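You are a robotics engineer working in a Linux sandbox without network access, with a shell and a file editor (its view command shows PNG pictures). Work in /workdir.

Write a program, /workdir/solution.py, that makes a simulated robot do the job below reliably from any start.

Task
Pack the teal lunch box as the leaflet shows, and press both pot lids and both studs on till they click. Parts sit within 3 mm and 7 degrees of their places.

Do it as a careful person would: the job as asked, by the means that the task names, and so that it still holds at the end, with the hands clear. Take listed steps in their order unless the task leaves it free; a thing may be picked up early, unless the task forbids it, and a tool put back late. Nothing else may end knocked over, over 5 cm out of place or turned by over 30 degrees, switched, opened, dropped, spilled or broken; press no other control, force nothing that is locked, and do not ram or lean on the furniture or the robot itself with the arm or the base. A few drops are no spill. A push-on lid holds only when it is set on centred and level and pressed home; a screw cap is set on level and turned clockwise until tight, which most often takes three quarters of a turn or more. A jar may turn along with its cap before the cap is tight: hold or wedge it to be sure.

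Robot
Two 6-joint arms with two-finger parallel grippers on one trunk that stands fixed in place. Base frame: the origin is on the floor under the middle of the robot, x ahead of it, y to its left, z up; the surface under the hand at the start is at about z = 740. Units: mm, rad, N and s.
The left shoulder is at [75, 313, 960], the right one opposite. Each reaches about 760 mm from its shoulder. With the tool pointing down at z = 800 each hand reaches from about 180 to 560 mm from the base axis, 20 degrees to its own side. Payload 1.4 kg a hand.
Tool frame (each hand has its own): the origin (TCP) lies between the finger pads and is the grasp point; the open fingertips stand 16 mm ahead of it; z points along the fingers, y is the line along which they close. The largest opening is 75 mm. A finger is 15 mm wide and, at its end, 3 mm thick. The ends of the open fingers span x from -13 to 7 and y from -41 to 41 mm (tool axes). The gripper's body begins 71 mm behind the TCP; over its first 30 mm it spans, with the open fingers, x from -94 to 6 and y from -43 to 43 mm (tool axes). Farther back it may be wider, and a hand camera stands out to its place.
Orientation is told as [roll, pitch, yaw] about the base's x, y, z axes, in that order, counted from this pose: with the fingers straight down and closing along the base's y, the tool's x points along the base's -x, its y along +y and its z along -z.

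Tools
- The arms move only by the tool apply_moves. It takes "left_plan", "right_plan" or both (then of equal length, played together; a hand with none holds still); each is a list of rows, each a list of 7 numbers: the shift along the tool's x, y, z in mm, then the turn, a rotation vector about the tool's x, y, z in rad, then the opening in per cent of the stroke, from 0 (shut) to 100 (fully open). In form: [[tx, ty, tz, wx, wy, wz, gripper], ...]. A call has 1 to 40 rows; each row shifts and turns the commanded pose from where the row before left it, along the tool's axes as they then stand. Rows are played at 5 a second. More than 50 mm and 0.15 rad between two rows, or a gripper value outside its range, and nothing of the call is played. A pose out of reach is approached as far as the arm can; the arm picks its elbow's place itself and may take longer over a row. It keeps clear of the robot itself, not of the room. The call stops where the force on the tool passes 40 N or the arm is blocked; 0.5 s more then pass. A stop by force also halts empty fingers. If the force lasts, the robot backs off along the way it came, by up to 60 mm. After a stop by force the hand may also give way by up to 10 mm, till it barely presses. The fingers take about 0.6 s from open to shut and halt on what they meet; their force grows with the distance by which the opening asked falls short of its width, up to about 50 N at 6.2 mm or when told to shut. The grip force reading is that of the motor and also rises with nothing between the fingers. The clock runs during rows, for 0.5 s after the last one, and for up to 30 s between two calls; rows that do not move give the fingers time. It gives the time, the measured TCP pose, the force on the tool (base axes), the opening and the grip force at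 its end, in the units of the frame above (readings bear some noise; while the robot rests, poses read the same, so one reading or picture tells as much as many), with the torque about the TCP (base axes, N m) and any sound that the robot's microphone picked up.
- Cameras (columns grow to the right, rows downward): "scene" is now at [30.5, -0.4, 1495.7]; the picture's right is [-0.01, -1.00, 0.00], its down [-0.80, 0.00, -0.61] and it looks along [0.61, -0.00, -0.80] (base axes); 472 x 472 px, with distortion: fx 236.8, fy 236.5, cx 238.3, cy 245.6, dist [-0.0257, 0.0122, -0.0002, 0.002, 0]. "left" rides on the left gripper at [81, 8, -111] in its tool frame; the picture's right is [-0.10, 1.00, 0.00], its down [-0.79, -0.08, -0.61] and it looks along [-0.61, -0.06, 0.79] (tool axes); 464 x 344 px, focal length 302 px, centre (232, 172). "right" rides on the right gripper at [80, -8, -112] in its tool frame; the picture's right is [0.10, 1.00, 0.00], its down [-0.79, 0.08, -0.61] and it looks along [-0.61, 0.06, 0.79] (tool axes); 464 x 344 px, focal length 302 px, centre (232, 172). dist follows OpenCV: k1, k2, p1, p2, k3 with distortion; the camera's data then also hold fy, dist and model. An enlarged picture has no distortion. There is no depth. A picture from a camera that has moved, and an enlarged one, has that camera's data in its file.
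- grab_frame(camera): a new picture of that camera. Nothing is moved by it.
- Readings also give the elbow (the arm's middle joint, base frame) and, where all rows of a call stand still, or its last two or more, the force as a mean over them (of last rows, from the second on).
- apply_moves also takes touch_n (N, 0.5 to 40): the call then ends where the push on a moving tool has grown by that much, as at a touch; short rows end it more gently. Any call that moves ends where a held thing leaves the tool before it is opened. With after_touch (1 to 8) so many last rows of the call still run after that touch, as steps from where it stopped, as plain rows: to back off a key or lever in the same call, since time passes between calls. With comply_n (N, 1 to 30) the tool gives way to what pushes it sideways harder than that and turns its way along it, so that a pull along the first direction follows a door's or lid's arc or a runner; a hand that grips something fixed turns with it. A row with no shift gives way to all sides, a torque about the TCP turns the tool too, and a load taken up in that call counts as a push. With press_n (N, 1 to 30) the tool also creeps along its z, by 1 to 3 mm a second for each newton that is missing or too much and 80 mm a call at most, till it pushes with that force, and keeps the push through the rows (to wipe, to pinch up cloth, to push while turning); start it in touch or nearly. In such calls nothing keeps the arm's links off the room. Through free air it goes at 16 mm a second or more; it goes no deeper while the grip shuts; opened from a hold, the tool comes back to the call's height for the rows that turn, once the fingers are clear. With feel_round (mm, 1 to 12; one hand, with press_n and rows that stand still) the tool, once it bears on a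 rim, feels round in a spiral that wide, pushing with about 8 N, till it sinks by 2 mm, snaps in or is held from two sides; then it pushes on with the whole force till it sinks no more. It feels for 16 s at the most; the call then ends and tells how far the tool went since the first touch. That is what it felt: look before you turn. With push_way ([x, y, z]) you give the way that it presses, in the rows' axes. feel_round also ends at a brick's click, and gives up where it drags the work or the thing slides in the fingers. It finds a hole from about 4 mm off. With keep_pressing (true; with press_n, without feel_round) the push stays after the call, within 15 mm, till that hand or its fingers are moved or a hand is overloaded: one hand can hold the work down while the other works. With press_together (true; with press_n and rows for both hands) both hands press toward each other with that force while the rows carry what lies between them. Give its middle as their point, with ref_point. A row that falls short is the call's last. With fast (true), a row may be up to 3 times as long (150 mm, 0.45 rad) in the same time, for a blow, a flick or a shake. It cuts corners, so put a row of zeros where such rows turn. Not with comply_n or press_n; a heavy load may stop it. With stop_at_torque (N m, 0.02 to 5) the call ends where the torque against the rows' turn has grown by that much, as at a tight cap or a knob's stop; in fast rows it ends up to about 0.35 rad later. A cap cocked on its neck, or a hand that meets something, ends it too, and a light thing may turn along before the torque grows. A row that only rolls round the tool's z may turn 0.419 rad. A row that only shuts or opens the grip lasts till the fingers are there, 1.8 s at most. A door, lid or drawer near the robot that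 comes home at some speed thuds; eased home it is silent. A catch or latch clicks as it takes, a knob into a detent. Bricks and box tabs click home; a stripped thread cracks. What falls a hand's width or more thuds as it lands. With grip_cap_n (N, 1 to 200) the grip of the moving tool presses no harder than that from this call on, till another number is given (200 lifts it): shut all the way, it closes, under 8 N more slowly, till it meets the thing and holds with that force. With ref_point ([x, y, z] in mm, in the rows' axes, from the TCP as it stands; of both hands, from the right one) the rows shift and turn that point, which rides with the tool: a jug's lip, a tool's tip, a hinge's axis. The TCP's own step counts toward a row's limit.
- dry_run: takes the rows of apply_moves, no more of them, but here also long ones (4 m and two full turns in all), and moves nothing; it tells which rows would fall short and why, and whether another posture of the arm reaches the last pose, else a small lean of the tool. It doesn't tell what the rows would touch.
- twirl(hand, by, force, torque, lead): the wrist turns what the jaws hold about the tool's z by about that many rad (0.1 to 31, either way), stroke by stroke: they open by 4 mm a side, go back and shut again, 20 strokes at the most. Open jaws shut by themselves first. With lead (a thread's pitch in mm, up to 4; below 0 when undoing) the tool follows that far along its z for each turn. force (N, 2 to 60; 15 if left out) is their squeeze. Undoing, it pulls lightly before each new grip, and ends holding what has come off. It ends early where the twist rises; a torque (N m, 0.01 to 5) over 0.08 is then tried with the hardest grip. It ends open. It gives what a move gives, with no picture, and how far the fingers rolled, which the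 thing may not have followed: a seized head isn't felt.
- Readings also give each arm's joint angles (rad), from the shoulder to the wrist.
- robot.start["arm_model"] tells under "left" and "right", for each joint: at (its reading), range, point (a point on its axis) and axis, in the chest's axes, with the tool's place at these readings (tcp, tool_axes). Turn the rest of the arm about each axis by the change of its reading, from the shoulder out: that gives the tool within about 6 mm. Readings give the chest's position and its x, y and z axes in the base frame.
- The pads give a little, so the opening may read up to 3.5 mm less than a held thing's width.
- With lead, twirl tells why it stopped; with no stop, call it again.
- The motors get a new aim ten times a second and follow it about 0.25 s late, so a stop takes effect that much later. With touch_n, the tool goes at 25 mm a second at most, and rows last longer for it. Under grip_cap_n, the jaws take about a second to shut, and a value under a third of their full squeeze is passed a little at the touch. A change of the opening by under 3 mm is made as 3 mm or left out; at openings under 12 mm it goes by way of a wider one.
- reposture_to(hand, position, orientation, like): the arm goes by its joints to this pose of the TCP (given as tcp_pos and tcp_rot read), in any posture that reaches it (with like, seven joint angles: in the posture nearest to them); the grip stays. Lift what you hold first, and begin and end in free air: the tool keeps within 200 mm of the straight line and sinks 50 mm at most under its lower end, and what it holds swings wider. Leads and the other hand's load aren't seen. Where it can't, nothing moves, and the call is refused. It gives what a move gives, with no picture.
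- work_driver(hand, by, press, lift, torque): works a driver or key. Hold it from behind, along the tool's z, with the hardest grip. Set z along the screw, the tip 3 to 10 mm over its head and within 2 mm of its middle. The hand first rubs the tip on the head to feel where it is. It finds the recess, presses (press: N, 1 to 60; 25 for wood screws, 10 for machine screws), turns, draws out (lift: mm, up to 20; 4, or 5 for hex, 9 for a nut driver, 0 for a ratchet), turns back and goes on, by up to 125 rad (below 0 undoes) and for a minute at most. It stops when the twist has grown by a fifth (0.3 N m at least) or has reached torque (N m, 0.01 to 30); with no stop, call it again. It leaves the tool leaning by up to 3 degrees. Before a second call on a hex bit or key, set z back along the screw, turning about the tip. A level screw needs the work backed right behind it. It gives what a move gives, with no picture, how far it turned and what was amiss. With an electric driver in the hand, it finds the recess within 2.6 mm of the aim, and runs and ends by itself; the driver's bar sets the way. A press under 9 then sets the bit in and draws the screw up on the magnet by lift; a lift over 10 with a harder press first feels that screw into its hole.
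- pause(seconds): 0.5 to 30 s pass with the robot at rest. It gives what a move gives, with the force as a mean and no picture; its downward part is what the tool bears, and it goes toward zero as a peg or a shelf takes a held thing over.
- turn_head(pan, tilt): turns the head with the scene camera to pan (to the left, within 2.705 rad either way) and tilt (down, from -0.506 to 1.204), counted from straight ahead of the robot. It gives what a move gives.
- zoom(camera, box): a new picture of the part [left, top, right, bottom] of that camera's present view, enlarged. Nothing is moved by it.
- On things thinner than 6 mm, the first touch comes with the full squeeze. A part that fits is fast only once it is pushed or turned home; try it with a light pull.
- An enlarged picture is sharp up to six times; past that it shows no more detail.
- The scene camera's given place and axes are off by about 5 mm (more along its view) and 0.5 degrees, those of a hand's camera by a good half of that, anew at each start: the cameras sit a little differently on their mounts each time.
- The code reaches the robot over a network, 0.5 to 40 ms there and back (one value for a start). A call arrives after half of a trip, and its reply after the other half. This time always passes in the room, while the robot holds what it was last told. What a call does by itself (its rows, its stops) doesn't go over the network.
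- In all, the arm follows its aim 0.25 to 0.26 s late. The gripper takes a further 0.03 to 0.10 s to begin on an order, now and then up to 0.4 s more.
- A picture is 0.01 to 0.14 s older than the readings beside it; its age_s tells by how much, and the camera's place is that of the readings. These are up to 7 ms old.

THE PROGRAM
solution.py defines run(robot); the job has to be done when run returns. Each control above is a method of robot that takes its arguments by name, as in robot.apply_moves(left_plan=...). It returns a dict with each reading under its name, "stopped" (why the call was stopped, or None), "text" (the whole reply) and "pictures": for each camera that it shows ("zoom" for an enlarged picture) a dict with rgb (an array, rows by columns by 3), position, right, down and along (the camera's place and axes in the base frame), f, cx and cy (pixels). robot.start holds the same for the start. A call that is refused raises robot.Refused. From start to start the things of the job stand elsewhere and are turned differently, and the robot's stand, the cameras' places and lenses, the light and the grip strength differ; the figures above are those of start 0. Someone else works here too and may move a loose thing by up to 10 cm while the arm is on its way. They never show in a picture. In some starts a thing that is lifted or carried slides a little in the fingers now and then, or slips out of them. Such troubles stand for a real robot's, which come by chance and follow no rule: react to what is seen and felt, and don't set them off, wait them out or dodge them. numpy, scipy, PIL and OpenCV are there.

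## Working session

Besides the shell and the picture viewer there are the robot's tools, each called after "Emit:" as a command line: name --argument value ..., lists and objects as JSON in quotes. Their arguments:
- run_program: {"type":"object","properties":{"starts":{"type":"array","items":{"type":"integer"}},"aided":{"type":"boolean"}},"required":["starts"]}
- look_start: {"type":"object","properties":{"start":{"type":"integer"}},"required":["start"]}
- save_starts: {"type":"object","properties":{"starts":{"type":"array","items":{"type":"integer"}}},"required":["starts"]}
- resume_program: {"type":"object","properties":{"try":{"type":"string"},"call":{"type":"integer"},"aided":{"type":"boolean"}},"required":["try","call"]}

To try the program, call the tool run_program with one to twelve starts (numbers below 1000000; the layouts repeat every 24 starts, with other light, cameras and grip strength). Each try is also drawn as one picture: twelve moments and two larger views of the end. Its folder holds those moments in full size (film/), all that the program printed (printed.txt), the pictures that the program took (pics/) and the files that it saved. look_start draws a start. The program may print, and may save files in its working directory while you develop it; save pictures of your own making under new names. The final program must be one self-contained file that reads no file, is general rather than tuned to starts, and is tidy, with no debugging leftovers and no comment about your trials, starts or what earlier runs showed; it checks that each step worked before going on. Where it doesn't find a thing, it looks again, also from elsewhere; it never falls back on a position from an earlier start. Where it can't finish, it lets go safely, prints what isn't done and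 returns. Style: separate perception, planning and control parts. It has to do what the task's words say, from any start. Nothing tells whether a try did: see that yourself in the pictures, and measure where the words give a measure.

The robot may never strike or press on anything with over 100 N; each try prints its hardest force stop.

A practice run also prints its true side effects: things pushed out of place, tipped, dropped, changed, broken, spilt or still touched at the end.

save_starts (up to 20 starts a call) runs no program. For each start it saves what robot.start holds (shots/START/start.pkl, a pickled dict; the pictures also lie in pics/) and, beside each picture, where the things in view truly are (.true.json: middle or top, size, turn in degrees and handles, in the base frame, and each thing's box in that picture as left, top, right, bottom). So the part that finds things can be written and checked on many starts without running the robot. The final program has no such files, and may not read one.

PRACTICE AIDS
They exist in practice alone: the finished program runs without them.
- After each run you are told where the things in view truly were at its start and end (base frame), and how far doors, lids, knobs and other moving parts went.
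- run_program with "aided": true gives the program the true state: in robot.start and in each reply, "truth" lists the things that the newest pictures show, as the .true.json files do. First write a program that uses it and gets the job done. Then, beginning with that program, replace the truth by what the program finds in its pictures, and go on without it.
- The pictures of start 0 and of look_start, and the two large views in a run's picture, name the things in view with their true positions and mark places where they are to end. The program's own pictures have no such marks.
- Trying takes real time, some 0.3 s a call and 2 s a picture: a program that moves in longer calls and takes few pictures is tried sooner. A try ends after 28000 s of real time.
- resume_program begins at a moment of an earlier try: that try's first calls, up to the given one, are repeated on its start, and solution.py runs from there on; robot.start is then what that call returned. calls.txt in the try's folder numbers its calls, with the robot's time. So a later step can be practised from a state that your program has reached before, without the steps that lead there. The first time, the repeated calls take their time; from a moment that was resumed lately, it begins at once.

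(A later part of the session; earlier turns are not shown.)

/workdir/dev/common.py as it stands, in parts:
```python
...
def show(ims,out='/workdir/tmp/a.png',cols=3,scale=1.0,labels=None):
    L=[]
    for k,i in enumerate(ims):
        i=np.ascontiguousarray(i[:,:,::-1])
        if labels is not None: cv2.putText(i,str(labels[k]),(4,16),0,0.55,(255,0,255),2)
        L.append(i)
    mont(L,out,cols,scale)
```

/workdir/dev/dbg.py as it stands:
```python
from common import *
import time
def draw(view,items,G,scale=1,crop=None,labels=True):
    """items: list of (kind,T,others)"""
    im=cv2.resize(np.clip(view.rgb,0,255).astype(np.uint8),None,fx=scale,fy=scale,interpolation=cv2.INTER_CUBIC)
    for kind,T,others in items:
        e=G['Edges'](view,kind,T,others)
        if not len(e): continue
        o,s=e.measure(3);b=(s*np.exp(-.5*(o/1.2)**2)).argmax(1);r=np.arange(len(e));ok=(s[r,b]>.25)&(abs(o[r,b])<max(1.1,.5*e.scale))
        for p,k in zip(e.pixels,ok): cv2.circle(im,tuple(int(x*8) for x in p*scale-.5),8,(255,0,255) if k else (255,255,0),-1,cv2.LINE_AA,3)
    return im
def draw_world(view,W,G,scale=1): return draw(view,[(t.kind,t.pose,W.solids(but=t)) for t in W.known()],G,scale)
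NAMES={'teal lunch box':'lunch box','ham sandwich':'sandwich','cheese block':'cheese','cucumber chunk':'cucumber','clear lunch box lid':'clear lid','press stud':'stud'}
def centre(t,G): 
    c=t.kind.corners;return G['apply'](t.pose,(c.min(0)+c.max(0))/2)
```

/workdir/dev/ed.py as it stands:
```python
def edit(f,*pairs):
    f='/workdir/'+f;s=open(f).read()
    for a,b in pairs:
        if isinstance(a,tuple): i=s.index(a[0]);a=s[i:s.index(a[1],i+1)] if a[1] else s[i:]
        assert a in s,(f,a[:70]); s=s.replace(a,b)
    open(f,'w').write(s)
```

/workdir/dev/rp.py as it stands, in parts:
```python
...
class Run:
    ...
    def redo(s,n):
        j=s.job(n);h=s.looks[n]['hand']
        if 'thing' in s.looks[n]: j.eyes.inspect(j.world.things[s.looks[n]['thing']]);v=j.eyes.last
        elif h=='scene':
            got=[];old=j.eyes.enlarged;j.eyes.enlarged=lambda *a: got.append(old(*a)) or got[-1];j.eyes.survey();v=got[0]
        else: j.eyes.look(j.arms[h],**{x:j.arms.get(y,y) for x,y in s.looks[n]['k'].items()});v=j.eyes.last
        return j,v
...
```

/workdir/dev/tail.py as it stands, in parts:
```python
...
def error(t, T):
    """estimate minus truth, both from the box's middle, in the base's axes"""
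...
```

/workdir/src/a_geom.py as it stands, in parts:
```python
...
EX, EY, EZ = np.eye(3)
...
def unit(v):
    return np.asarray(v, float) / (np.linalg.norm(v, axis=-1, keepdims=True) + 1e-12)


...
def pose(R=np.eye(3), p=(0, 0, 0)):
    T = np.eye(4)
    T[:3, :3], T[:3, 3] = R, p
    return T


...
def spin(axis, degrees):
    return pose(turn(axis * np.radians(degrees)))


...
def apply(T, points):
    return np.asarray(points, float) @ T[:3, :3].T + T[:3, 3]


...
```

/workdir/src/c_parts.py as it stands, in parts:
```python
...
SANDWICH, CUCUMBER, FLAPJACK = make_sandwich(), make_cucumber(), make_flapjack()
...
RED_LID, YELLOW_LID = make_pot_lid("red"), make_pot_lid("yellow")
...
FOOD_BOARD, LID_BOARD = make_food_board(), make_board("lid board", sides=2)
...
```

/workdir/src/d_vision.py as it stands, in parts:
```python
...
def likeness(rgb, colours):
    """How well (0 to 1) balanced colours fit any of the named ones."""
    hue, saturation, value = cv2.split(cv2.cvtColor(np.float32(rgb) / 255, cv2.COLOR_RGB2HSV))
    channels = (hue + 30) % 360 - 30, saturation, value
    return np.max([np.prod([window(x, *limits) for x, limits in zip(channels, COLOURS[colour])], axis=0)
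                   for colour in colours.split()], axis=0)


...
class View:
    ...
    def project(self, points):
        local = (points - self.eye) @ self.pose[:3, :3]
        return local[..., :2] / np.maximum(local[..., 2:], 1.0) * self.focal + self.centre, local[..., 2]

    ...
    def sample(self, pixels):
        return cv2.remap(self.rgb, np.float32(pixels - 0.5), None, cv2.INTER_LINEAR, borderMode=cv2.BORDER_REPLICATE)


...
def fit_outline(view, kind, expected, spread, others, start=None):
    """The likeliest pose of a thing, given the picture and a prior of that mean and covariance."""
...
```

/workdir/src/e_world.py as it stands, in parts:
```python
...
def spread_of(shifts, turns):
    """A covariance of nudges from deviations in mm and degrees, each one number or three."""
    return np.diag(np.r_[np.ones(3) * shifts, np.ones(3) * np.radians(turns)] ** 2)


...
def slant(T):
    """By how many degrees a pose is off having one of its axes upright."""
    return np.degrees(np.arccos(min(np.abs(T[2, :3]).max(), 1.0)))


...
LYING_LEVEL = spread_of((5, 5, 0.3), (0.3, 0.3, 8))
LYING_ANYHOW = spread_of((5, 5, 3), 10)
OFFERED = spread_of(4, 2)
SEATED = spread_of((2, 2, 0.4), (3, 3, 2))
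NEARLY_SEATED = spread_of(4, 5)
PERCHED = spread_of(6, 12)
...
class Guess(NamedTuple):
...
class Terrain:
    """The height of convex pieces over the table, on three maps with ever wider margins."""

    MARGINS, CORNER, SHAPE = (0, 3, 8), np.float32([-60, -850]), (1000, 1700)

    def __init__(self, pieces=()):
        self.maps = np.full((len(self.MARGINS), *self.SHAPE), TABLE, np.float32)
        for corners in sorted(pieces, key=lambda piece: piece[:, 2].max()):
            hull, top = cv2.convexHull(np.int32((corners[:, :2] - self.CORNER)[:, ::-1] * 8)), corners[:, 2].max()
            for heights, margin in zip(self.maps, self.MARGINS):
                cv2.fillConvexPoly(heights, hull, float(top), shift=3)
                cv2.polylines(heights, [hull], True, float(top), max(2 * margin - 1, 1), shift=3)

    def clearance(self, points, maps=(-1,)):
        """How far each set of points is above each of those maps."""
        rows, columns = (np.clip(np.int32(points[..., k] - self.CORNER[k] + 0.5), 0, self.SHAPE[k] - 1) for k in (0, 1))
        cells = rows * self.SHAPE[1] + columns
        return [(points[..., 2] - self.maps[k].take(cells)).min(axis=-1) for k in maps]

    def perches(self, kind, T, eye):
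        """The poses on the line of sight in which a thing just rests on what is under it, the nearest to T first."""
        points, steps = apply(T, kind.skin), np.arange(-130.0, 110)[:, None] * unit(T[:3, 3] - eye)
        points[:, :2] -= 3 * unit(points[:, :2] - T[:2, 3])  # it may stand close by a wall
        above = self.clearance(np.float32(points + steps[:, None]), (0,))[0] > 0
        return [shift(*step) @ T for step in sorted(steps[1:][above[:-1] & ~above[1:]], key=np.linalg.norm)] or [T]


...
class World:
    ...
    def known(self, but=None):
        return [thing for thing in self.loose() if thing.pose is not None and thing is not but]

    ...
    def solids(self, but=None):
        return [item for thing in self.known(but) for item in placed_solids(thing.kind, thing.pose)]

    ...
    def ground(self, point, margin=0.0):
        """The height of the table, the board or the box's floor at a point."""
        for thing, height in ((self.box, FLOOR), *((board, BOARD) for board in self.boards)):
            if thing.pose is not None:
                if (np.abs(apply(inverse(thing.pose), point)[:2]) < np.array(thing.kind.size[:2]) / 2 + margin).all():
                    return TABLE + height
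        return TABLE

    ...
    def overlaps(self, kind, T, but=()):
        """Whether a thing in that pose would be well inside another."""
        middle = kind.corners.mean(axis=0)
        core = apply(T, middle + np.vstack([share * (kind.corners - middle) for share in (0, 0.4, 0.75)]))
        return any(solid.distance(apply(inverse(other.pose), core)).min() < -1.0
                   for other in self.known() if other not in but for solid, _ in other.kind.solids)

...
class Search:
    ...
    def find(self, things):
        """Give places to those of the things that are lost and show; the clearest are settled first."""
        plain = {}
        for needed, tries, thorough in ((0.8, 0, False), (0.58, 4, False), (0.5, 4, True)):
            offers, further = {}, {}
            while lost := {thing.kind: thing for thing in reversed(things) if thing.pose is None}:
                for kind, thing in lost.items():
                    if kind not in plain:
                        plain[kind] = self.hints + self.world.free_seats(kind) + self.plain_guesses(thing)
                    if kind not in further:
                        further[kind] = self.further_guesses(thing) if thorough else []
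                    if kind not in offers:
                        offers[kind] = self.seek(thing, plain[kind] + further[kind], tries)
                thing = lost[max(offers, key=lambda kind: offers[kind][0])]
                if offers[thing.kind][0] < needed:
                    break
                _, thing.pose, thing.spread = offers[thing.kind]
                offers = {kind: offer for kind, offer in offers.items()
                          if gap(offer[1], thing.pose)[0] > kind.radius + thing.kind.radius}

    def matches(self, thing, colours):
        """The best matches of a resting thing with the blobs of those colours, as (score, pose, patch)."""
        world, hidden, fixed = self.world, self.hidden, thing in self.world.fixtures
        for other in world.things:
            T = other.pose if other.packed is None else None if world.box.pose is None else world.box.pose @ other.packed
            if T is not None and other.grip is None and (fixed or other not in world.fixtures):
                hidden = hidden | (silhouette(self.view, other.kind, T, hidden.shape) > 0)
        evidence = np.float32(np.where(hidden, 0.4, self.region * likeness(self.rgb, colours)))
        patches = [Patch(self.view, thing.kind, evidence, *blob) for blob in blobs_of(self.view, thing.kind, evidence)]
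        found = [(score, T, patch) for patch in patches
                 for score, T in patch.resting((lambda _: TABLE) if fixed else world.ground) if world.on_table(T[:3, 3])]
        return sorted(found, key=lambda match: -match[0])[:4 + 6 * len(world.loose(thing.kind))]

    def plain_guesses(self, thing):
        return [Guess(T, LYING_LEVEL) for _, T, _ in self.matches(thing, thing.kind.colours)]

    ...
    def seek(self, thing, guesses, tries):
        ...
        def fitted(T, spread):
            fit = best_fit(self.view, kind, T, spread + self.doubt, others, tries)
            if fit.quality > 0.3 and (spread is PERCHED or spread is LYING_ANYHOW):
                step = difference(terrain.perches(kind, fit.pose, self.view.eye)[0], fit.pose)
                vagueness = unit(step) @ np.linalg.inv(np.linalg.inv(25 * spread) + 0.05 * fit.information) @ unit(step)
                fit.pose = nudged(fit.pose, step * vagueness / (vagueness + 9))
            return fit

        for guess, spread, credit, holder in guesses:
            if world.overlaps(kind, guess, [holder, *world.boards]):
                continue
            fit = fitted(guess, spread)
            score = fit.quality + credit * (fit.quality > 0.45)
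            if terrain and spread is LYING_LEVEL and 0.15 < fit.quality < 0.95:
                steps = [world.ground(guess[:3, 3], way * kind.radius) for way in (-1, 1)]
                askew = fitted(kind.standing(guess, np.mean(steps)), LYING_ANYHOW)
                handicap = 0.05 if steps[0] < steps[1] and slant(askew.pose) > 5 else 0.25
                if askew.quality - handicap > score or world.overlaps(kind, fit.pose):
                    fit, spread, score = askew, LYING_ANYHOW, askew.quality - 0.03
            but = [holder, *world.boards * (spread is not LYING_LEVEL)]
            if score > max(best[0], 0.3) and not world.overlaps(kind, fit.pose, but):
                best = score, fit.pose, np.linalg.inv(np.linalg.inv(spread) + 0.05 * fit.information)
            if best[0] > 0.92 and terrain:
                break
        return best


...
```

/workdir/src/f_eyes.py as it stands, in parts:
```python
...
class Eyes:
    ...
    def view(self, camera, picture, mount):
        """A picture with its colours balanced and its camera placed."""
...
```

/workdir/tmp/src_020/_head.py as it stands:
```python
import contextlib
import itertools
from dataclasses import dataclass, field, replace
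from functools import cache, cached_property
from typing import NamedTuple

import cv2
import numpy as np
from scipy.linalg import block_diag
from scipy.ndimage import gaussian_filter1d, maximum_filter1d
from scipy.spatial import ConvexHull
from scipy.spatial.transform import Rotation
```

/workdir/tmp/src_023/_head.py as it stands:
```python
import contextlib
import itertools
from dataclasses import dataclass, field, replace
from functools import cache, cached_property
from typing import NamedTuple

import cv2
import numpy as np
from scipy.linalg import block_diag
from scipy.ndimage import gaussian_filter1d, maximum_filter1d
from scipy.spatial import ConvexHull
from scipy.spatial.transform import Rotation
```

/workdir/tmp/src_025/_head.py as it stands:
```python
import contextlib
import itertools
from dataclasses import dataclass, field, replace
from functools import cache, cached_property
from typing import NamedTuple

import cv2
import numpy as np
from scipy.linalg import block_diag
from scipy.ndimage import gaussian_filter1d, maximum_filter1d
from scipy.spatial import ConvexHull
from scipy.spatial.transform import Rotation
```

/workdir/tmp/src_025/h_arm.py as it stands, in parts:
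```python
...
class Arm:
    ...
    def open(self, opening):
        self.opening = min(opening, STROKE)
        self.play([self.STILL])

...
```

```bash
cd /workdir; cat build.py | head -40; cat dev/rp.py | head -70
```

```text
"""build.py [final] [upto=N] [resume=RUN:CALL]"""
import sys,glob,pickle,base64,zlib
A=dict((a.split('=')+[1])[:2] for a in sys.argv[1:])
s=''.join(open(f).read().strip('\n')+'\n\n\n' for f in ['src/_head.py']+sorted(glob.glob('src/[a-z]_*.py'))).strip('\n')+'\n'
if 'final' not in A:
    R=None
    if 'resume' in A:
        run,n=A['resume'].split(':');S=pickle.load(open(f'runs/{run}/log.pkl','rb'))['checks'][int(n)]
        R=(int(n),base64.b64encode(zlib.compress(pickle.dumps(S))).decode())
    s+=open('dev/tail.py').read()+f'DROPS={A.get("drops",0)}\nEXTRA={A.get("extra",0)}\nUPTO={A.get("upto",99)}\nONLY=[{A.get("only","")}]\nRESUME={R!r}\n'
open('solution.py','w').write(s);compile(s,'solution.py','exec');print(len(s.split('\n')),'lines')
"""replay tools: rp.py RUN n n ... [redo] -> overlay of looks in tmp/a.png"""
from dbg import *
load_src(*[os.path.basename(f)[:-3] for f in sorted(glob.glob('/workdir/src/[a-z]_*.py'))],g=globals())
exec(open('/workdir/dev/tail.py').read())
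class Run:
    def __init__(s,name):
        s.dir='/workdir/runs/'+name;s.log=pickle.load(open(s.dir+'/log.pkl','rb'));s.calls={c['n']:c for c in s.log['calls']};s.looks=s.log['looks']
        s.files=sorted(f for f in glob.glob(s.dir+'/pics/*.png') if not os.path.basename(f).startswith('000'));s.files.sort(key=lambda f:int(os.path.basename(f).split('_')[0]))
        ns=[n for n,c in s.calls.items() if c['pictures']];s.file=dict(zip(ns,s.files[-len(ns):]))
    def reply(s,n):
        c=dict(s.calls[n]);c['pictures']={k:{**p,'rgb':cv2.imread(s.file[n])[:,:,::-1].copy()} for k,p in c['pictures'].items()};return c
    def job(s,n,which='state'):
        class Fake:
            Refused=RuntimeError;start=None;t=0;truth=None
            def __getattr__(f,name):
                def call(**kw): f.n+=1;r=s.reply(f.n);f.truth=r.get('truth');return r
                return call
        f=Fake();f.n=n-1
        return restore(f,s.looks[n][which] if n in s.looks and which!='check' else s.log['checks'][n])
    def redo(s,n):
        j=s.job(n);h=s.looks[n]['hand']
        if 'thing' in s.looks[n]: j.eyes.inspect(j.world.things[s.looks[n]['thing']]);v=j.eyes.last
        elif h=='scene':
            got=[];old=j.eyes.enlarged;j.eyes.enlarged=lambda *a: got.append(old(*a)) or got[-1];j.eyes.survey();v=got[0]
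        else: j.eyes.look(j.arms[h],**{x:j.arms.get(y,y) for x,y in s.looks[n]['k'].items()});v=j.eyes.last
        return j,v
    def overlay(s,n,scale=1):
        j,v=s.redo(n);h=s.looks[n]['hand'];W=j.world;items=[(t.kind,t.pose,W.solids(but=t)) for t in W.known()]
        im=draw(v,items,globals(),scale)
        if h!='scene':
            a=j.arms[h];tool=v.pose@inverse(a.mount.eye)
            if a.load is not None or s.looks[n]['k'].get('gauge'):
                v2=View(im.astype(np.float32) if scale==1 else cv2.resize(im,None,fx=1/scale,fy=1/scale,interpolation=cv2.INTER_AREA).astype(np.float32),v.focal,v.centre,v.pose);v2.rgb=v.rgb
                if a.load is not None: v2.in_the_way=v.in_the_way[:-len(a.load.kind.solids)];it=(a.load.kind,tool@a.load.grip,W.solids())
                else: it=(FINGERTIPS,tool,[])
                i2=draw(v2,[it],globals(),scale);base=draw(v2,[],globals(),scale);m=(i2!=base).any(2);im[m]=i2[m]
        return im
if __name__=='__main__':
    R=Run(sys.argv[1]);ns=[int(a) for a in sys.argv[2:] if a.isdigit()];o=dict(a.split('=') for a in sys.argv[2:] if '=' in a)
    show([R.reply(n)['pictures'].popitem()[1]['rgb'] if 'raw' in sys.argv else R.overlay(n,int(o.get('s',1))) for n in ns],cols=int(o.get('c',3)),labels=ns)
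    if 'v' in sys.argv: print('\n'.join(TRACE))
```

```bash
cd /workdir/dev; export OMP_NUM_THREADS=1; cat > t1.py <<'E'
from rp import *
ims=[]
for name in ('026_start51','026_start53','025_start33','026_start50'):
    R=Run(name);n=min(k for k in R.looks if R.looks[k]['hand']=='scene');j,v=R.redo(n);W=j.world
    im=draw(v,[(t.kind,t.pose,W.solids(but=t)) for t in W.known()],globals(),4)
    raw=cv2.resize(np.uint8(v.rgb.clip(0,255)),None,fx=4,fy=4,interpolation=cv2.INTER_CUBIC)
    for t in W.known():
        if (t.kind in(SANDWICH,YELLOW_LID) and slant(t.pose)>4) or t.kind is FLAPJACK:
            u,w=np.int32(v.project(t.pose[:3,3])[0]*4);print(name,t,error(t,t.pose),fit_outline(v,t.kind,t.pose,LYING_ANYHOW,W.solids(but=t)).quality)
            ims+=[raw[w-140:w+140,u-140:u+140],im[w-140:w+140,u-140:u+140]]
show(ims,cols=4)
E
python3 t1.py
```

```text
026_start51 flapjack  ERR[-1.1 -0.5  0.6] tilt 0/0 0.7610422020424851
026_start51 sandwich  ERR[-0.8  2.3  6.1] tilt 25/13 0.8529009567544173
026_start53 flapjack  ERR[0.3 0.  0.7] tilt 0/0 0.7629939360632909
026_start53 sandwich  ERR[0.1 2.9 7.8] tilt 32/11 0.7812289575761703
025_start33 flapjack  ERR[ 1.  -0.1  0.7] tilt 0/0 0.7902945544703239
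025_start33 sandwich  ERR[1.5 3.3 4.7] tilt 24/12 0.6658236304560473
026_start50 yellow pot lid  ERR[-0.4  0.7  1.1] tilt 6/16 0.7128819684427997
026_start50 flapjack  ERR[ 0.9 -0.4  0.6] tilt 0/0 0.7334966221200103
```

View /workdir/tmp/a.png

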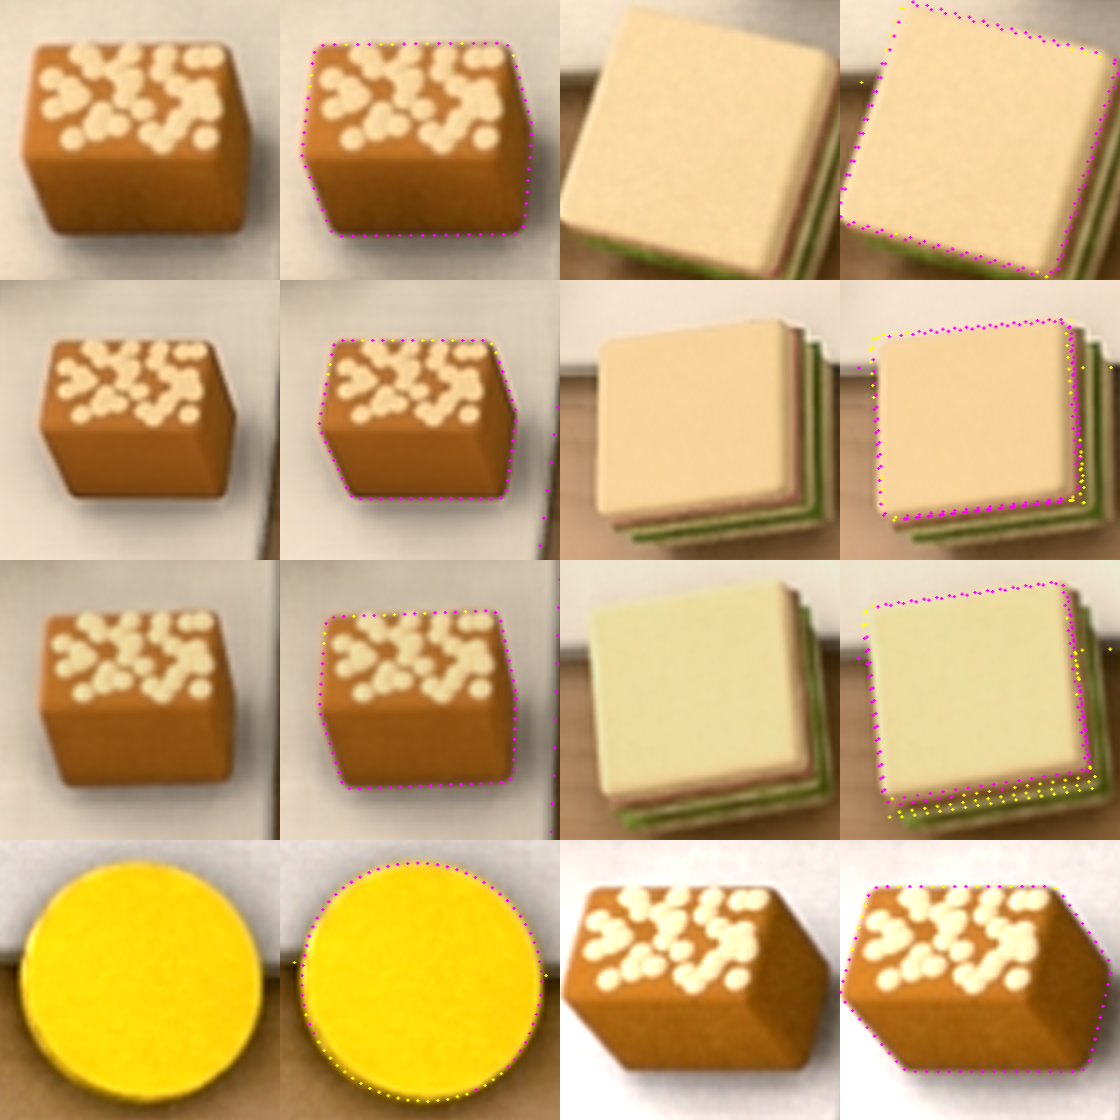

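```bash
cd /workdir; cat src/a_geom.py | sed -n 1,140p
```

```text
# ----------------------------------------------------------------------------------------------
# Geometry
# ----------------------------------------------------------------------------------------------

EX, EY, EZ = np.eye(3)
DOWN = np.diag([-1.0, 1.0, -1.0])  # tool axes with the fingers down, closing along the base's y


def unit(v):
    return np.asarray(v, float) / (np.linalg.norm(v, axis=-1, keepdims=True) + 1e-12)


def turn(vector):
    return cv2.Rodrigues(np.asarray(vector, float))[0]


def turn_vector(R):
    return Rotation.from_matrix(R).as_rotvec()


def turn_onto(a, b):
    """The smallest rotation that takes the direction a to b."""
    axis = np.cross(a, b)
    return turn(unit(axis) * np.arctan2(np.linalg.norm(axis), np.dot(a, b)))


def pose(R=np.eye(3), p=(0, 0, 0)):
    T = np.eye(4)
    T[:3, :3], T[:3, 3] = R, p
    return T


def shift(x, y, z):
    return pose(p=(x, y, z))


def spin(axis, degrees):
    return pose(turn(axis * np.radians(degrees)))


def inverse(T):
    return pose(T[:3, :3].T, -T[:3, :3].T @ T[:3, 3])


def apply(T, points):
    return np.asarray(points, float) @ T[:3, :3].T + T[:3, 3]


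def nudged(T, step):
    """T shifted by step[:3] and turned about its own origin by step[3:], in the outer axes."""
    return pose(turn(step[3:]) @ T[:3, :3], T[:3, 3] + step[:3])


def difference(T, origin):
    """The step that nudges origin onto T."""
    return np.r_[T[:3, 3] - origin[:3, 3], turn_vector(T[:3, :3] @ origin[:3, :3].T)]


def raised(T, height):
    return shift(0, 0, height) @ T


def gap(A, B):
    """Distance (mm) and angle (degrees) between two poses."""
    step = difference(A, B)
    return np.linalg.norm(step[:3]), np.degrees(np.linalg.norm(step[3:]))


def between(A, B, share):
    return nudged(A, difference(B, A) * share)


def heading(T):
    return np.degrees(np.arctan2(T[1, 0], T[0, 0]))


def ring(radius, z, count=48, centre=(0, 0)):
    angle = np.arange(count) * 2 * np.pi / count
    return np.c_[centre[0] + radius * np.cos(angle), centre[1] + radius * np.sin(angle), np.full(count, float(z))]


def rectangle(xs, ys, z, corner=0.0):
    """Outline of a level rectangle with rounded corners."""
    points = []
    for k, (x, y) in enumerate([(xs[1] - corner, ys[1] - corner), (xs[0] + corner, ys[1] - corner),
                                (xs[0] + corner, ys[0] + corner), (xs[1] - corner, ys[0] + corner)]):
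        for angle in (k + np.linspace(0, 1, 5 if corner else 1)) * np.pi / 2:
            points.append((x + corner * np.cos(angle), y + corner * np.sin(angle), z))
    return np.array(points, float)


def layers(zs, edge):
    """Heights and insets of the slices through a prism whose top and bottom edges are rounded."""
    angles = np.linspace(0, np.pi / 2, 4) if edge else [0.0]
    return [(z + way * edge * (1 - np.sin(a)), edge * (1 - np.cos(a))) for z, way in zip(zs, (1, -1)) for a in angles]


def block(xs, ys, zs, edge=0.0, corner=0.0):
    corner = max(corner, edge)
    return np.vstack([rectangle((xs[0] + d, xs[1] - d), (ys[0] + d, ys[1] - d), z, corner - d)
                      for z, d in layers(zs, edge)])


def cylinder(radius, zs, edge=0.0, centre=(0, 0), count=48):
    return np.vstack([ring(radius - d, z, count, centre) for z, d in layers(zs, edge)])


def both(size):
    return -size / 2, size / 2


class Solid:
    """A convex body, as the planes that bound it."""

    def __init__(self, corners):
        self.corners = np.asarray(corners, float)
        planes = ConvexHull(self.corners).equations
        _, first = np.unique(planes.round(3) + 0.0, axis=0, return_index=True)
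        self.normals, self.offsets = planes[first, :3], planes[first, 3]
        self.centre = (self.corners.min(0) + self.corners.max(0)) / 2
        self.radius = np.linalg.norm(self.corners - self.centre, axis=1).max()

    def distance(self, points):
        """Distance of the points from the body, never overstated; negative inside."""
        return (points @ self.normals.T + self.offsets).max(axis=-1)

    def entry(self, eye, points, margin):
        """Where the lines from the eye enter the body grown by margin, as shares of the way to the points."""
        start = self.normals @ eye + self.offsets - margin
        slope = (points - eye) @ self.normals.T
        slope[np.abs(slope) < 1e-9] = 1e-9
        share = -start / slope
        enter = np.where(slope < 0, share, 0.0).max(axis=1)
        return np.where(enter < np.where(slope > 0, share, np.inf).min(axis=1), enter, np.inf)


def surface_points(corners, spacing):
    """Points all over a convex piece."""
    solid, low, high = Solid(corners), corners.min(axis=0), corners.max(axis=0)
    grid = np.stack(np.meshgrid(*(np.linspace(a, b, 2 + int((b - a) / spacing)) for a, b in zip(low, high))), -1)
```

```bash
cd /workdir; python3 - <<'E'
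exec(open('dev/ed.py').read())
edit('src/e_world.py',
("LYING_ANYHOW = spread_of((5, 5, 3), 10)\n","LYING_ANYHOW = spread_of((5, 5, 3), 10)\nLEANING = spread_of((5, 5, 1), (2.5, 2.5, 8))\n"),
("    MARGINS, CORNER, SHAPE = (0, 3, 8), np.float32([-60, -850]), (1000, 1700)\n",
 "    MARGINS, CORNER, SHAPE = (0, 3, 8), np.float32([-60, -850]), (1000, 1700)\n    TILTS = np.radians([(a, b, 0) for a in range(-30, 31, 3) for b in range(-30, 31, 3)])\n"),
("    def perches(self, kind, T, eye):",'''    def leaning(self, kind, T):
        """The pose in which a thing rests if it hangs over an edge there; T as it is, where there is none."""
        turns = Rotation.from_rotvec(self.TILTS).as_matrix() @ T[:3, :3]
        clearance, = self.clearance(np.float32(T[:3, 3] + kind.skin @ turns.transpose(0, 2, 1)), (0,))
        best = (clearance + 9 * np.linalg.norm(self.TILTS, axis=1)).argmax()
        return pose(turns[best], T[:3, 3] - clearance[best] * EZ)

    def perches(self, kind, T, eye):'''),
("        return [Guess(T, LYING_LEVEL) for _, T, _ in self.matches(thing, thing.kind.colours)]",
'''        """Guesses for the thing lying level, or with one side on the edge of a board."""
        found, boards = [], Terrain(apply(board.pose, LID_BOARD.corners) for board in self.world.boards if board.pose is not None)
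        for _, T, _ in self.matches(thing, thing.kind.colours):
            leaning = T if thing in self.world.fixtures else boards.leaning(thing.kind, T)
            found += [Guess(leaning, LEANING)] * int(slant(leaning) > 4) + [Guess(T, LYING_LEVEL)]
        return found'''),
(("            if terrain and spread is LYING_LEVEL and 0.15","                    fit, spread, score = askew"),
'''            if terrain and spread is LYING_LEVEL and 0.15 < fit.quality < 0.7:
                askew = fitted(guess, LYING_ANYHOW)
                if askew.quality - 0.25 > score or world.overlaps(kind, fit.pose):
'''),
("fit, spread, score = askew, LYING_ANYHOW, askew.quality - 0.03","fit, spread, score = askew, LYING_ANYHOW, askew.quality - 0.15"),
("                _, thing.pose, thing.spread = offers[thing.kind]\n",
"""                _, thing.pose, thing.spread = offers[thing.kind]
                if thing.kind is FLAPJACK:
                    thing.pose = max(thing.pose, thing.pose @ spin(EX, 180), key=self.oats_shown)
"""),
("    def matches(self, thing, colours):",'''    def oats_shown(self, T):
        """How far the picture bears out the oats on top of a flapjack in that pose; zero if they face away."""
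        top = apply(T, [(x, y, FLAPJACK.size[2] / 2) for x in range(-18, 19, 2) for y in range(-10, 11, 2)])
        facing = T[:3, 2] @ unit(self.view.eye - T[:3, 3]) > 0.2
        return facing * (1 - likeness(self.view.sample(self.view.project(top[None])[0]), "brown").mean() - 0.25)

    def matches(self, thing, colours):'''))
E
grep -n "askew" src/e_world.py
export OMP_NUM_THREADS=1; python3 build.py >/dev/null; cd dev; (python3 sv2.py 026_start{48..57} > ../tmp/o1 2>&1 & python3 sv2.py 026_start{58..59} 025_start33 025_start27 025_start25:533 025_start25:806 025_start32:129 025_start32:517 025_start27:179 > ../tmp/o2 2>&1; wait); cat ../tmp/o1 ../tmp/o2
```

```text
412:                askew = fitted(guess, LYING_ANYHOW)
413:                if askew.quality - 0.25 > score or world.overlaps(kind, fit.pose):
414:                    fit, spread, score = askew, LYING_ANYHOW, askew.quality - 0.15
026_start48 39s 
026_start49 18s 
026_start50 24s 
026_start51 25s yelpotlid:[ 1. -1.  1.] 23/0
026_start52 19s 
026_start53 15s icepac:[-12.  -6.  16.] 0/86
026_start54 21s 
026_start55 13s 
026_start56 32s san1:LOST stu1:[ 0. -0.  1.] 87/180
026_start57 16s icepac:[-3. -2.  6.] 89/90 div2:[ 19.   8. -23.] 84/3
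026_start58 15s 
026_start59 22s 
025_start33 17s icepac:[ 0. -2.  6.] 89/90
025_start27 26s yelpotlid:[-1. -1.  1.] 24/0 san1:[ 1. -0.  2.] 19/13
025_start25:533 1s redpotlid:[-5.  0.  6.] 2/0 stu1:[-4.  2.  0.] 0/0
025_start25:806 14s clelid:[-10.  -0.  13.] 6/7 div0:LOST stu1:[-5.  2.  0.] 0/0
025_start32:129 1s icepac:[ 6.  0. 12.] 90/90
025_start32:517 4s redpotlid:[-3. -1.  6.] 3/0
025_start27:179 6s 
```

```bash
cd /workdir; python3 - <<'E'
exec(open('dev/ed.py').read())
edit('src/e_world.py',
(('        found, boards = [], Terrain(','        return found\n\n    def further'),
'''        found, world = [], self.world
        boards = Terrain(apply(board.pose, LID_BOARD.corners) for board in world.boards if board.pose is not None)
        for _, T, _ in self.matches(thing, thing.kind.colours):
            found.append(Guess(T, LYING_LEVEL))
            if thing not in world.fixtures and world.ground(T[:3, 3], -5) < world.ground(T[:3, 3], thing.kind.radius):
                leaning = boards.leaning(thing.kind, T)
                found += [Guess(leaning, LEANING, -0.03)] if slant(leaning) > 4 else []
'''))
E
sed -n '/def plain_guesses/,/def further/p' src/e_world.py; cat dev/ed.py
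cat > dev/sv3.py <<'E'
"""sv3.py RUN[:n] KINDNAME : list the fits tried for a kind in a survey"""
from rp import *
name,_,n=sys.argv[1].partition(':');R=Run(name);n=int(n) if n else min(k for k in R.looks if R.looks[k]['hand']=='scene')
G=globals();K=G[sys.argv[2]];bf=best_fit;L=[]
def best_fit(view,kind,T,spread,others,tries):
    f=bf(view,kind,T,spread,others,tries)
    if kind is K: L.append((tries,[k for k in 'LYING_LEVEL LEANING LYING_ANYHOW PERCHED SEATED NEARLY_SEATED'.split() if np.allclose(G[k],spread)],T,f))
    return f
j,v=R.redo(n);truth={}
for k in range(n,j.robot.n+1):
    for u in R.calls[k].get('truth') or []: truth[(u['name'],tuple(u['centre']))]=u
j.robot.truth=list(truth.values());t=[t for t in j.world.things if t.kind is K][0]
for tries,nm,T,f in L:
    if f.quality>float(sys.argv[3] if len(sys.argv)>3 else .4): print(tries,nm,'guess',error(t,T),'->',error(t,f.pose),'z%.2f q %.2f n %d'%(f.pose[2,2],f.quality,f.count))
E
```

```text
    def plain_guesses(self, thing):
        """Guesses for the thing lying level, or with one side on the edge of a board."""
        found, world = [], self.world
        boards = Terrain(apply(board.pose, LID_BOARD.corners) for board in world.boards if board.pose is not None)
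        for _, T, _ in self.matches(thing, thing.kind.colours):
            found.append(Guess(T, LYING_LEVEL))
            if thing not in world.fixtures and world.ground(T[:3, 3], -5) < world.ground(T[:3, 3], thing.kind.radius):
                leaning = boards.leaning(thing.kind, T)
                found += [Guess(leaning, LEANING, -0.03)] if slant(leaning) > 4 else []
        return found

    def further_guesses(self, thing):
def edit(f,*pairs):
    f='/workdir/'+f;s=open(f).read()
    for a,b in pairs:
        if isinstance(a,tuple): i=s.index(a[0]);a=s[i:s.index(a[1],i+1)] if a[1] else s[i:]
        assert a in s,(f,a[:70]); s=s.replace(a,b)
    open(f,'w').write(s)
```

```bash
cd /workdir; export OMP_NUM_THREADS=1; python3 build.py >/dev/null; cd dev; (python3 sv3.py 026_start56 SANDWICH .3 > ../tmp/o1 2>&1;python3 sv3.py 026_start56 STUD .55 >> ../tmp/o1 2>&1) & (python3 sv3.py 025_start27 SANDWICH >../tmp/o2; python3 sv3.py 025_start27 YELLOW_LID .6 >>../tmp/o2) ; wait; cat ../tmp/o1; echo; cat ../tmp/o2
```

```text
(no output)
```

```bash
cd /workdir; export OMP_NUM_THREADS=1; grep -n "def restore" -A22 dev/tail.py; sed -i 's/if kind is K:/if kind.name==K.name:/; s/if t.kind is K\]/if t.kind.name==K.name]/' dev/sv3.py; cd dev; python3 sv3.py 026_start56 SANDWICH .3 | head -40
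```

```text
45:def restore(robot, S):
46-    global JOB
47-    S = pickle.loads(pickle.dumps(S)); robot.start = {**S['start'], 'left_ft_force': [0, 0, 0], 'right_ft_force': [0, 0, 0]}; JOB = j = Job(robot); T = j.world.things
48-    for t, d in zip(T, S['things']): vars(t).update(d)
49-    for h, a in j.arms.items():
50-        vars(a.mount).update(S['mounts'][h]); vars(a).update(S['arms'][h]); a.load = None if a.load is None else T[a.load]
51-    vars(j.eyes.head).update(S['head']); j.eyes.tints = S['tints']; j.done = {LEAFLET[s]: T[t] for s, t in S['done'].items()}
52-    if S.get('over'): j.eyes.overview = View(np.zeros(S['over'][0], np.uint8), *S['over'][1:])
53-    j.leeway.update(zip(LEAFLET, S.get('leeway', [])))
54-    for t, d in zip(T, S['things']):
55-        if t.grip is not None and 'taken' in d: t.spread = HELD
56-    j.eyes.unclear = {T[k] for k in S.get('unclear', [])}; j.world.assemble()
57-    return j
58-def wrap(cls, name):
59-    def deco(f):
60-        old = getattr(cls, name); setattr(cls, name, lambda self, *a, **k: f(old, self, *a, **k))
61-    return deco
62-def deg(d): return np.r_[d[:3], np.degrees(d[3:])]
63-@wrap(World, 'follow')
64-def _(old, w, view, mount, things):
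65-    before = {t: t.pose for t in things}; c = mount.camera(mount.state); fits = old(w, view, mount, things)
66-    TRACE[-1] += ' cam%.1f/%.1f ' % gap(view.pose, c) + ' '.join(f'{short(t)}:{f.quality * 100:.0f}' + (f'n{f.count}' if f.quality < .5 else '') + ('d%.0f' % gap(t.pose, before[t])[0] if gap(t.pose, before[t])[0] > 1.5 else '') for t, f in fits.items() if f.count >= 10)
67-    return fits
```

```bash
cd /workdir; export OMP_NUM_THREADS=1; sed -i 's/^j,v=R.redo(n);truth/import rp;rp.best_fit=best_fit\nj,v=R.redo(n);truth/' dev/sv3.py; cd dev; (python3 sv3.py 026_start56 SANDWICH .3 > ../tmp/o1 2>&1;python3 sv3.py 026_start56 STUD .55 >> ../tmp/o1 2>&1) & (python3 sv3.py 025_start27 SANDWICH >../tmp/o2; python3 sv3.py 025_start27 YELLOW_LID .6 >>../tmp/o2) ; wait; head -40 ../tmp/o1; echo; head -30 ../tmp/o2
```

```text
4 ['LYING_LEVEL'] guess  ERR[15.9 17.   0.2] tilt 0/0 ->  ERR[ 1.  10.6  0.1] tilt 0/0 z1.00 q 0.37 n 251
4 ['LYING_ANYHOW'] guess  ERR[15.9 17.   0.2] tilt 0/0 ->  ERR[ 1.6 -2.4  3.8] tilt 11/0 z0.98 q 0.46 n 201
4 ['LYING_ANYHOW'] guess  ERR[ 2.9 11.9  0.2] tilt 0/0 ->  ERR[0.3 0.1 0. ] tilt 2/0 z1.00 q 0.62 n 190
4 ['LYING_LEVEL'] guess  ERR[15.9 17.   0.2] tilt 0/0 ->  ERR[ 1.  10.6  0.1] tilt 0/0 z1.00 q 0.37 n 251
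4 ['LYING_ANYHOW'] guess  ERR[15.9 17.   0.2] tilt 0/0 ->  ERR[ 1.6 -2.4  3.8] tilt 11/0 z0.98 q 0.46 n 201
4 ['LYING_ANYHOW'] guess  ERR[ 2.9 11.9  0.2] tilt 0/0 ->  ERR[0.3 0.1 0. ] tilt 2/0 z1.00 q 0.62 n 190
4 ['LYING_ANYHOW'] guess  ERR[ 340.  -564.7   -9.8] tilt 0/0 ->  ERR[ 337.6 -566.    -3.5] tilt 14/0 z0.97 q 0.41 n 207
4 ['LYING_LEVEL'] guess  ERR[ 5.1 -3.1  3.7] tilt 0/0 ->  ERR[ 0.6 -3.7  3.6] tilt 0/0 z-0.00 q 0.35 n 101
4 ['LYING_ANYHOW'] guess  ERR[ 5.1 -3.1  3.7] tilt 0/0 ->  ERR[-0.6 -3.4  5.9] tilt 6/0 z-0.06 q 0.33 n 119
4 ['LYING_ANYHOW'] guess  ERR[ 333.2 -565.1   -6.3] tilt 0/0 ->  ERR[ 342.4 -568.6   -4.4] tilt 7/0 z0.11 q 0.30 n 158
4 ['LYING_LEVEL'] guess  ERR[3.6 0.1 0.2] tilt 0/0 ->  ERR[-0.1 -0.1  0.2] tilt 0/0 z1.00 q 0.77 n 111
4 ['LYING_LEVEL'] guess  ERR[ 7.3 -1.4  3.7] tilt 0/0 ->  ERR[-1.1 -0.6  3.7] tilt 0/0 z-0.00 q 0.31 n 121
4 ['LYING_ANYHOW'] guess  ERR[ 7.3 -1.4  3.7] tilt 0/0 ->  ERR[-1.6 -2.2  4.8] tilt 7/0 z-0.12 q 0.38 n 126
4 ['PERCHED'] guess  ERR[-3.3 -0.9  3.7] tilt 0/0 ->  ERR[-3.8 -4.3  6.3] tilt 5/0 z-0.08 q 0.34 n 231
4 ['PERCHED'] guess  ERR[ 340.  -564.7   -9.8] tilt 0/0 ->  ERR[ 321.3 -563.9    3.2] tilt 44/0 z0.73 q 0.54 n 176
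4 ['PERCHED'] guess  ERR[ 5.1  6.5 15.5] tilt 38/0 ->  ERR[-0.4 -0.1 16. ] tilt 41/0 z-0.55 q 0.30 n 138
4 ['PERCHED'] guess  ERR[ 4.5  1.2 16.7] tilt 47/0 ->  ERR[ 4.5 -2.4 16. ] tilt 46/0 z-0.70 q 0.41 n 147
4 ['LYING_LEVEL'] guess  ERR[15.9 17.   0.2] tilt 0/0 ->  ERR[ 1.  10.6  0.1] tilt 0/0 z1.00 q 0.37 n 251
4 ['LYING_ANYHOW'] guess  ERR[15.9 17.   0.2] tilt 0/0 ->  ERR[ 1.6 -2.4  3.8] tilt 11/0 z0.98 q 0.46 n 201
4 ['LYING_ANYHOW'] guess  ERR[ 2.9 11.9  0.2] tilt 0/0 ->  ERR[0.3 0.1 0. ] tilt 2/0 z1.00 q 0.62 n 190
4 ['LYING_ANYHOW'] guess  ERR[ 340.  -564.7   -9.8] tilt 0/0 ->  ERR[ 337.6 -566.    -3.5] tilt 14/0 z0.97 q 0.41 n 207
4 ['LYING_ANYHOW'] guess  ERR[ 333.2 -565.1   -6.3] tilt 0/0 ->  ERR[ 342.4 -568.6   -4.4] tilt 7/0 z0.11 q 0.30 n 158
4 ['PERCHED'] guess  ERR[-3.3 -0.9  3.7] tilt 0/0 ->  ERR[-3.8 -4.3  6.3] tilt 5/0 z-0.08 q 0.34 n 231
4 ['PERCHED'] guess  ERR[ 340.  -564.7   -9.8] tilt 0/0 ->  ERR[ 321.3 -563.9    3.2] tilt 44/0 z0.73 q 0.54 n 176
4 ['PERCHED'] guess  ERR[ 5.1  6.5 15.5] tilt 38/0 ->  ERR[-0.4 -0.1 16. ] tilt 41/0 z-0.55 q 0.30 n 138
4 ['PERCHED'] guess  ERR[ 4.5  1.2 16.7] tilt 47/0 ->  ERR[ 4.5 -2.4 16. ] tilt 46/0 z-0.70 q 0.41 n 147
0 ['LYING_LEVEL'] guess  ERR[-93.3 174.5   0.2] tilt 0/180 ->  ERR[-93.3 174.2   0.2] tilt 0/180 z1.00 q 0.88 n 37
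0 ['LYING_LEVEL'] guess  ERR[-92.3 173.5   0.2] tilt 0/180 ->  ERR[-93.2 173.6   0.2] tilt 0/180 z-1.00 q 0.66 n 47
0 ['LYING_ANYHOW'] guess  ERR[-92.3 173.5   0.2] tilt 0/180 ->  ERR[-93.2 173.8   0.4] tilt 3/180 z-1.00 q 0.65 n 48
0 ['LYING_LEVEL'] guess  ERR[ 0.3 -1.3  0.2] tilt 0/180 ->  ERR[ 0.7 -1.1  0.1] tilt 0/180 z-1.00 q 0.82 n 46
0 ['LYING_LEVEL'] guess  ERR[ 1.4 -1.5  0.2] tilt 0/180 ->  ERR[ 0.7 -1.3  0.1] tilt 0/180 z1.00 q 0.78 n 36
0 ['LYING_LEVEL'] guess  ERR[ 0.1 -1.   0.7] tilt 0/180 ->  ERR[ 0.2 -0.3  0.6] tilt 0/180 z0.00 q 0.84 n 34
0 ['LYING_LEVEL'] guess  ERR[ 1.2 -1.3  0.7] tilt 0/180 ->  ERR[ 1.2 -1.5  0.6] tilt 0/180 z-0.00 q 0.64 n 45
0 ['LYING_ANYHOW'] guess  ERR[ 1.2 -1.3  0.7] tilt 0/180 ->  ERR[ 1.2 -1.3  0.9] tilt 5/180 z-0.07 q 0.67 n 45
0 ['LYING_ANYHOW'] guess  ERR[-92.5 173.6   0.7] tilt 0/180 ->  ERR[-92.7 174.2   0.7] tilt 4/180 z-0.05 q 0.57 n 45
0 ['LYING_ANYHOW'] guess  ERR[178.  204.6  10.7] tilt 0/180 ->  ERR[178.  203.5  12. ] tilt 18/180 z0.32 q 0.67 n 32
0 ['LYING_ANYHOW'] guess  ERR[207.5  41.8  10.2] tilt 0/180 ->  ERR[207.3  42.2  10.8] tilt 9/180 z0.99 q 0.62 n 27
0 ['LYING_LEVEL'] guess  ERR[ 0.3 -1.3  0.2] tilt 0/180 ->  ERR[ 0.7 -1.1  0.1] tilt 0/180 z-1.00 q 0.82 n 46
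0 ['LYING_LEVEL'] guess  ERR[ 1.4 -1.5  0.2] tilt 0/180 ->  ERR[ 0.7 -1.3  0.1] tilt 0/180 z1.00 q 0.78 n 36
0 ['LYING_LEVEL'] guess  ERR[ 0.1 -1.   0.7] tilt 0/180 ->  ERR[ 0.2 -0.3  0.6] tilt 0/180 z0.00 q 0.84 n 34

0 ['LYING_LEVEL'] guess  ERR[ 4.4  2.8 -4.8] tilt 0/13 ->  ERR[-1.1  2.2 -4.8] tilt 0/13 z1.00 q 0.52 n 153
0 ['LYING_ANYHOW'] guess  ERR[ 4.4  2.8 -4.8] tilt 0/13 ->  ERR[0.2 0.5 0. ] tilt 13/13 z0.97 q 0.72 n 140
0 ['LEANING'] guess  ERR[4.4 2.8 0.6] tilt 12/13 ->  ERR[-0.2  0.1  0.9] tilt 13/13 z0.97 q 0.72 n 140
0 ['LYING_ANYHOW'] guess  ERR[ 7.9  8.4 -1.3] tilt 0/13 ->  ERR[0.6 3.2 5.9] tilt 20/13 z0.16 q 0.47 n 133
0 ['LEANING'] guess  ERR[7.9 8.4 4.8] tilt 15/13 ->  ERR[1.4 3.5 4.5] tilt 20/13 z0.17 q 0.47 n 131
0 ['LYING_LEVEL'] guess  ERR[2.2 0.5 0.2] tilt 0/0 ->  ERR[ 0.8 -0.2  0.1] tilt 0/0 z1.00 q 0.77 n 238
4 ['LYING_LEVEL'] guess  ERR[ 4.4  2.8 -4.8] tilt 0/13 ->  ERR[-1.1  2.2 -4.8] tilt 0/13 z1.00 q 0.53 n 153
4 ['LYING_ANYHOW'] guess  ERR[ 4.4  2.8 -4.8] tilt 0/13 ->  ERR[ 1.2 -0.1  1.6] tilt 18/13 z0.95 q 0.77 n 165
4 ['LEANING'] guess  ERR[4.4 2.8 0.6] tilt 12/13 ->  ERR[ 1.1 -0.1  0.8] tilt 16/13 z0.96 q 0.68 n 162
4 ['LYING_ANYHOW'] guess  ERR[ 7.9  8.4 -1.3] tilt 0/13 ->  ERR[0.6 3.2 5.9] tilt 20/13 z0.16 q 0.47 n 133
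4 ['LYING_LEVEL'] guess  ERR[2.2 0.5 0.2] tilt 0/0 ->  ERR[ 0.8 -0.2  0.1] tilt 0/0 z1.00 q 0.77 n 238
4 ['LYING_ANYHOW'] guess  ERR[ 8.2  5.6 -4.8] tilt 0/13 ->  ERR[0.1 0.6 0.2] tilt 13/13 z0.97 q 0.73 n 140
4 ['LEANING'] guess  ERR[8.2 5.6 1.5] tilt 16/13 ->  ERR[ 1.4 -0.1  1.7] tilt 19/13 z0.95 q 0.74 n 164
4 ['LYING_ANYHOW'] guess  ERR[13.   5.6  0.2] tilt 0/0 ->  ERR[ 0.9 -0.2  0.1] tilt 1/0 z1.00 q 0.79 n 240
4 ['LYING_LEVEL'] guess  ERR[ 4.4  2.8 -4.8] tilt 0/13 ->  ERR[-1.1  2.2 -4.8] tilt 0/13 z1.00 q 0.53 n 153
4 ['LYING_ANYHOW'] guess  ERR[ 4.4  2.8 -4.8] tilt 0/13 ->  ERR[ 1.2 -0.1  1.6] tilt 18/13 z0.95 q 0.77 n 165
4 ['LEANING'] guess  ERR[4.4 2.8 0.6] tilt 12/13 ->  ERR[ 1.1 -0.1  0.8] tilt 16/13 z0.96 q 0.68 n 162
4 ['LYING_ANYHOW'] guess  ERR[ 7.9  8.4 -1.3] tilt 0/13 ->  ERR[0.6 3.2 5.9] tilt 20/13 z0.16 q 0.47 n 133
4 ['LYING_ANYHOW'] guess  ERR[ 8.2  5.6 -4.8] tilt 0/13 ->  ERR[0.1 0.6 0.2] tilt 13/13 z0.97 q 0.73 n 140
4 ['LEANING'] guess  ERR[8.2 5.6 1.5] tilt 16/13 ->  ERR[ 1.4 -0.1  1.7] tilt 19/13 z0.95 q 0.74 n 164
0 ['LYING_LEVEL'] guess  ERR[ 3.2 -5.2 -9.8] tilt 0/0 ->  ERR[ 3.8 -5.7 -9.8] tilt 0/0 z1.00 q 0.92 n 64
0 ['LEANING'] guess  ERR[ 3.2 -5.2  1.6] tilt 24/0 ->  ERR[-1.2 -0.6  1.1] tilt 24/0 z0.92 q 0.64 n 76
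0 ['LYING_LEVEL'] guess  ERR[ 3.2 -5.2 -9.8] tilt 0/0 ->  ERR[ 3.8 -5.7 -9.8] tilt 0/0 z1.00 q 0.92 n 64
0 ['LEANING'] guess  ERR[ 3.2 -5.2  1.6] tilt 24/0 ->  ERR[-1.2 -0.6  1.1] tilt 24/0 z0.92 q 0.64 n 76
4 ['LYING_LEVEL'] guess  ERR[ 3.2 -5.2 -9.8] tilt 0/0 ->  ERR[ 3.8 -5.7 -9.8] tilt 0/0 z1.00 q 0.92 n 64
4 ['LEANING'] guess  ERR[ 3.2 -5.2  1.6] tilt 24/0 ->  ERR[-1.2 -0.6  1.1] tilt 24/0 z0.92 q 0.64 n 76
4 ['LYING_ANYHOW'] guess  ERR[141.1 598.6   0.2] tilt 0/0 ->  ERR[135.  596.2   4.9] tilt 11/0 z0.98 q 0.61 n 44
```

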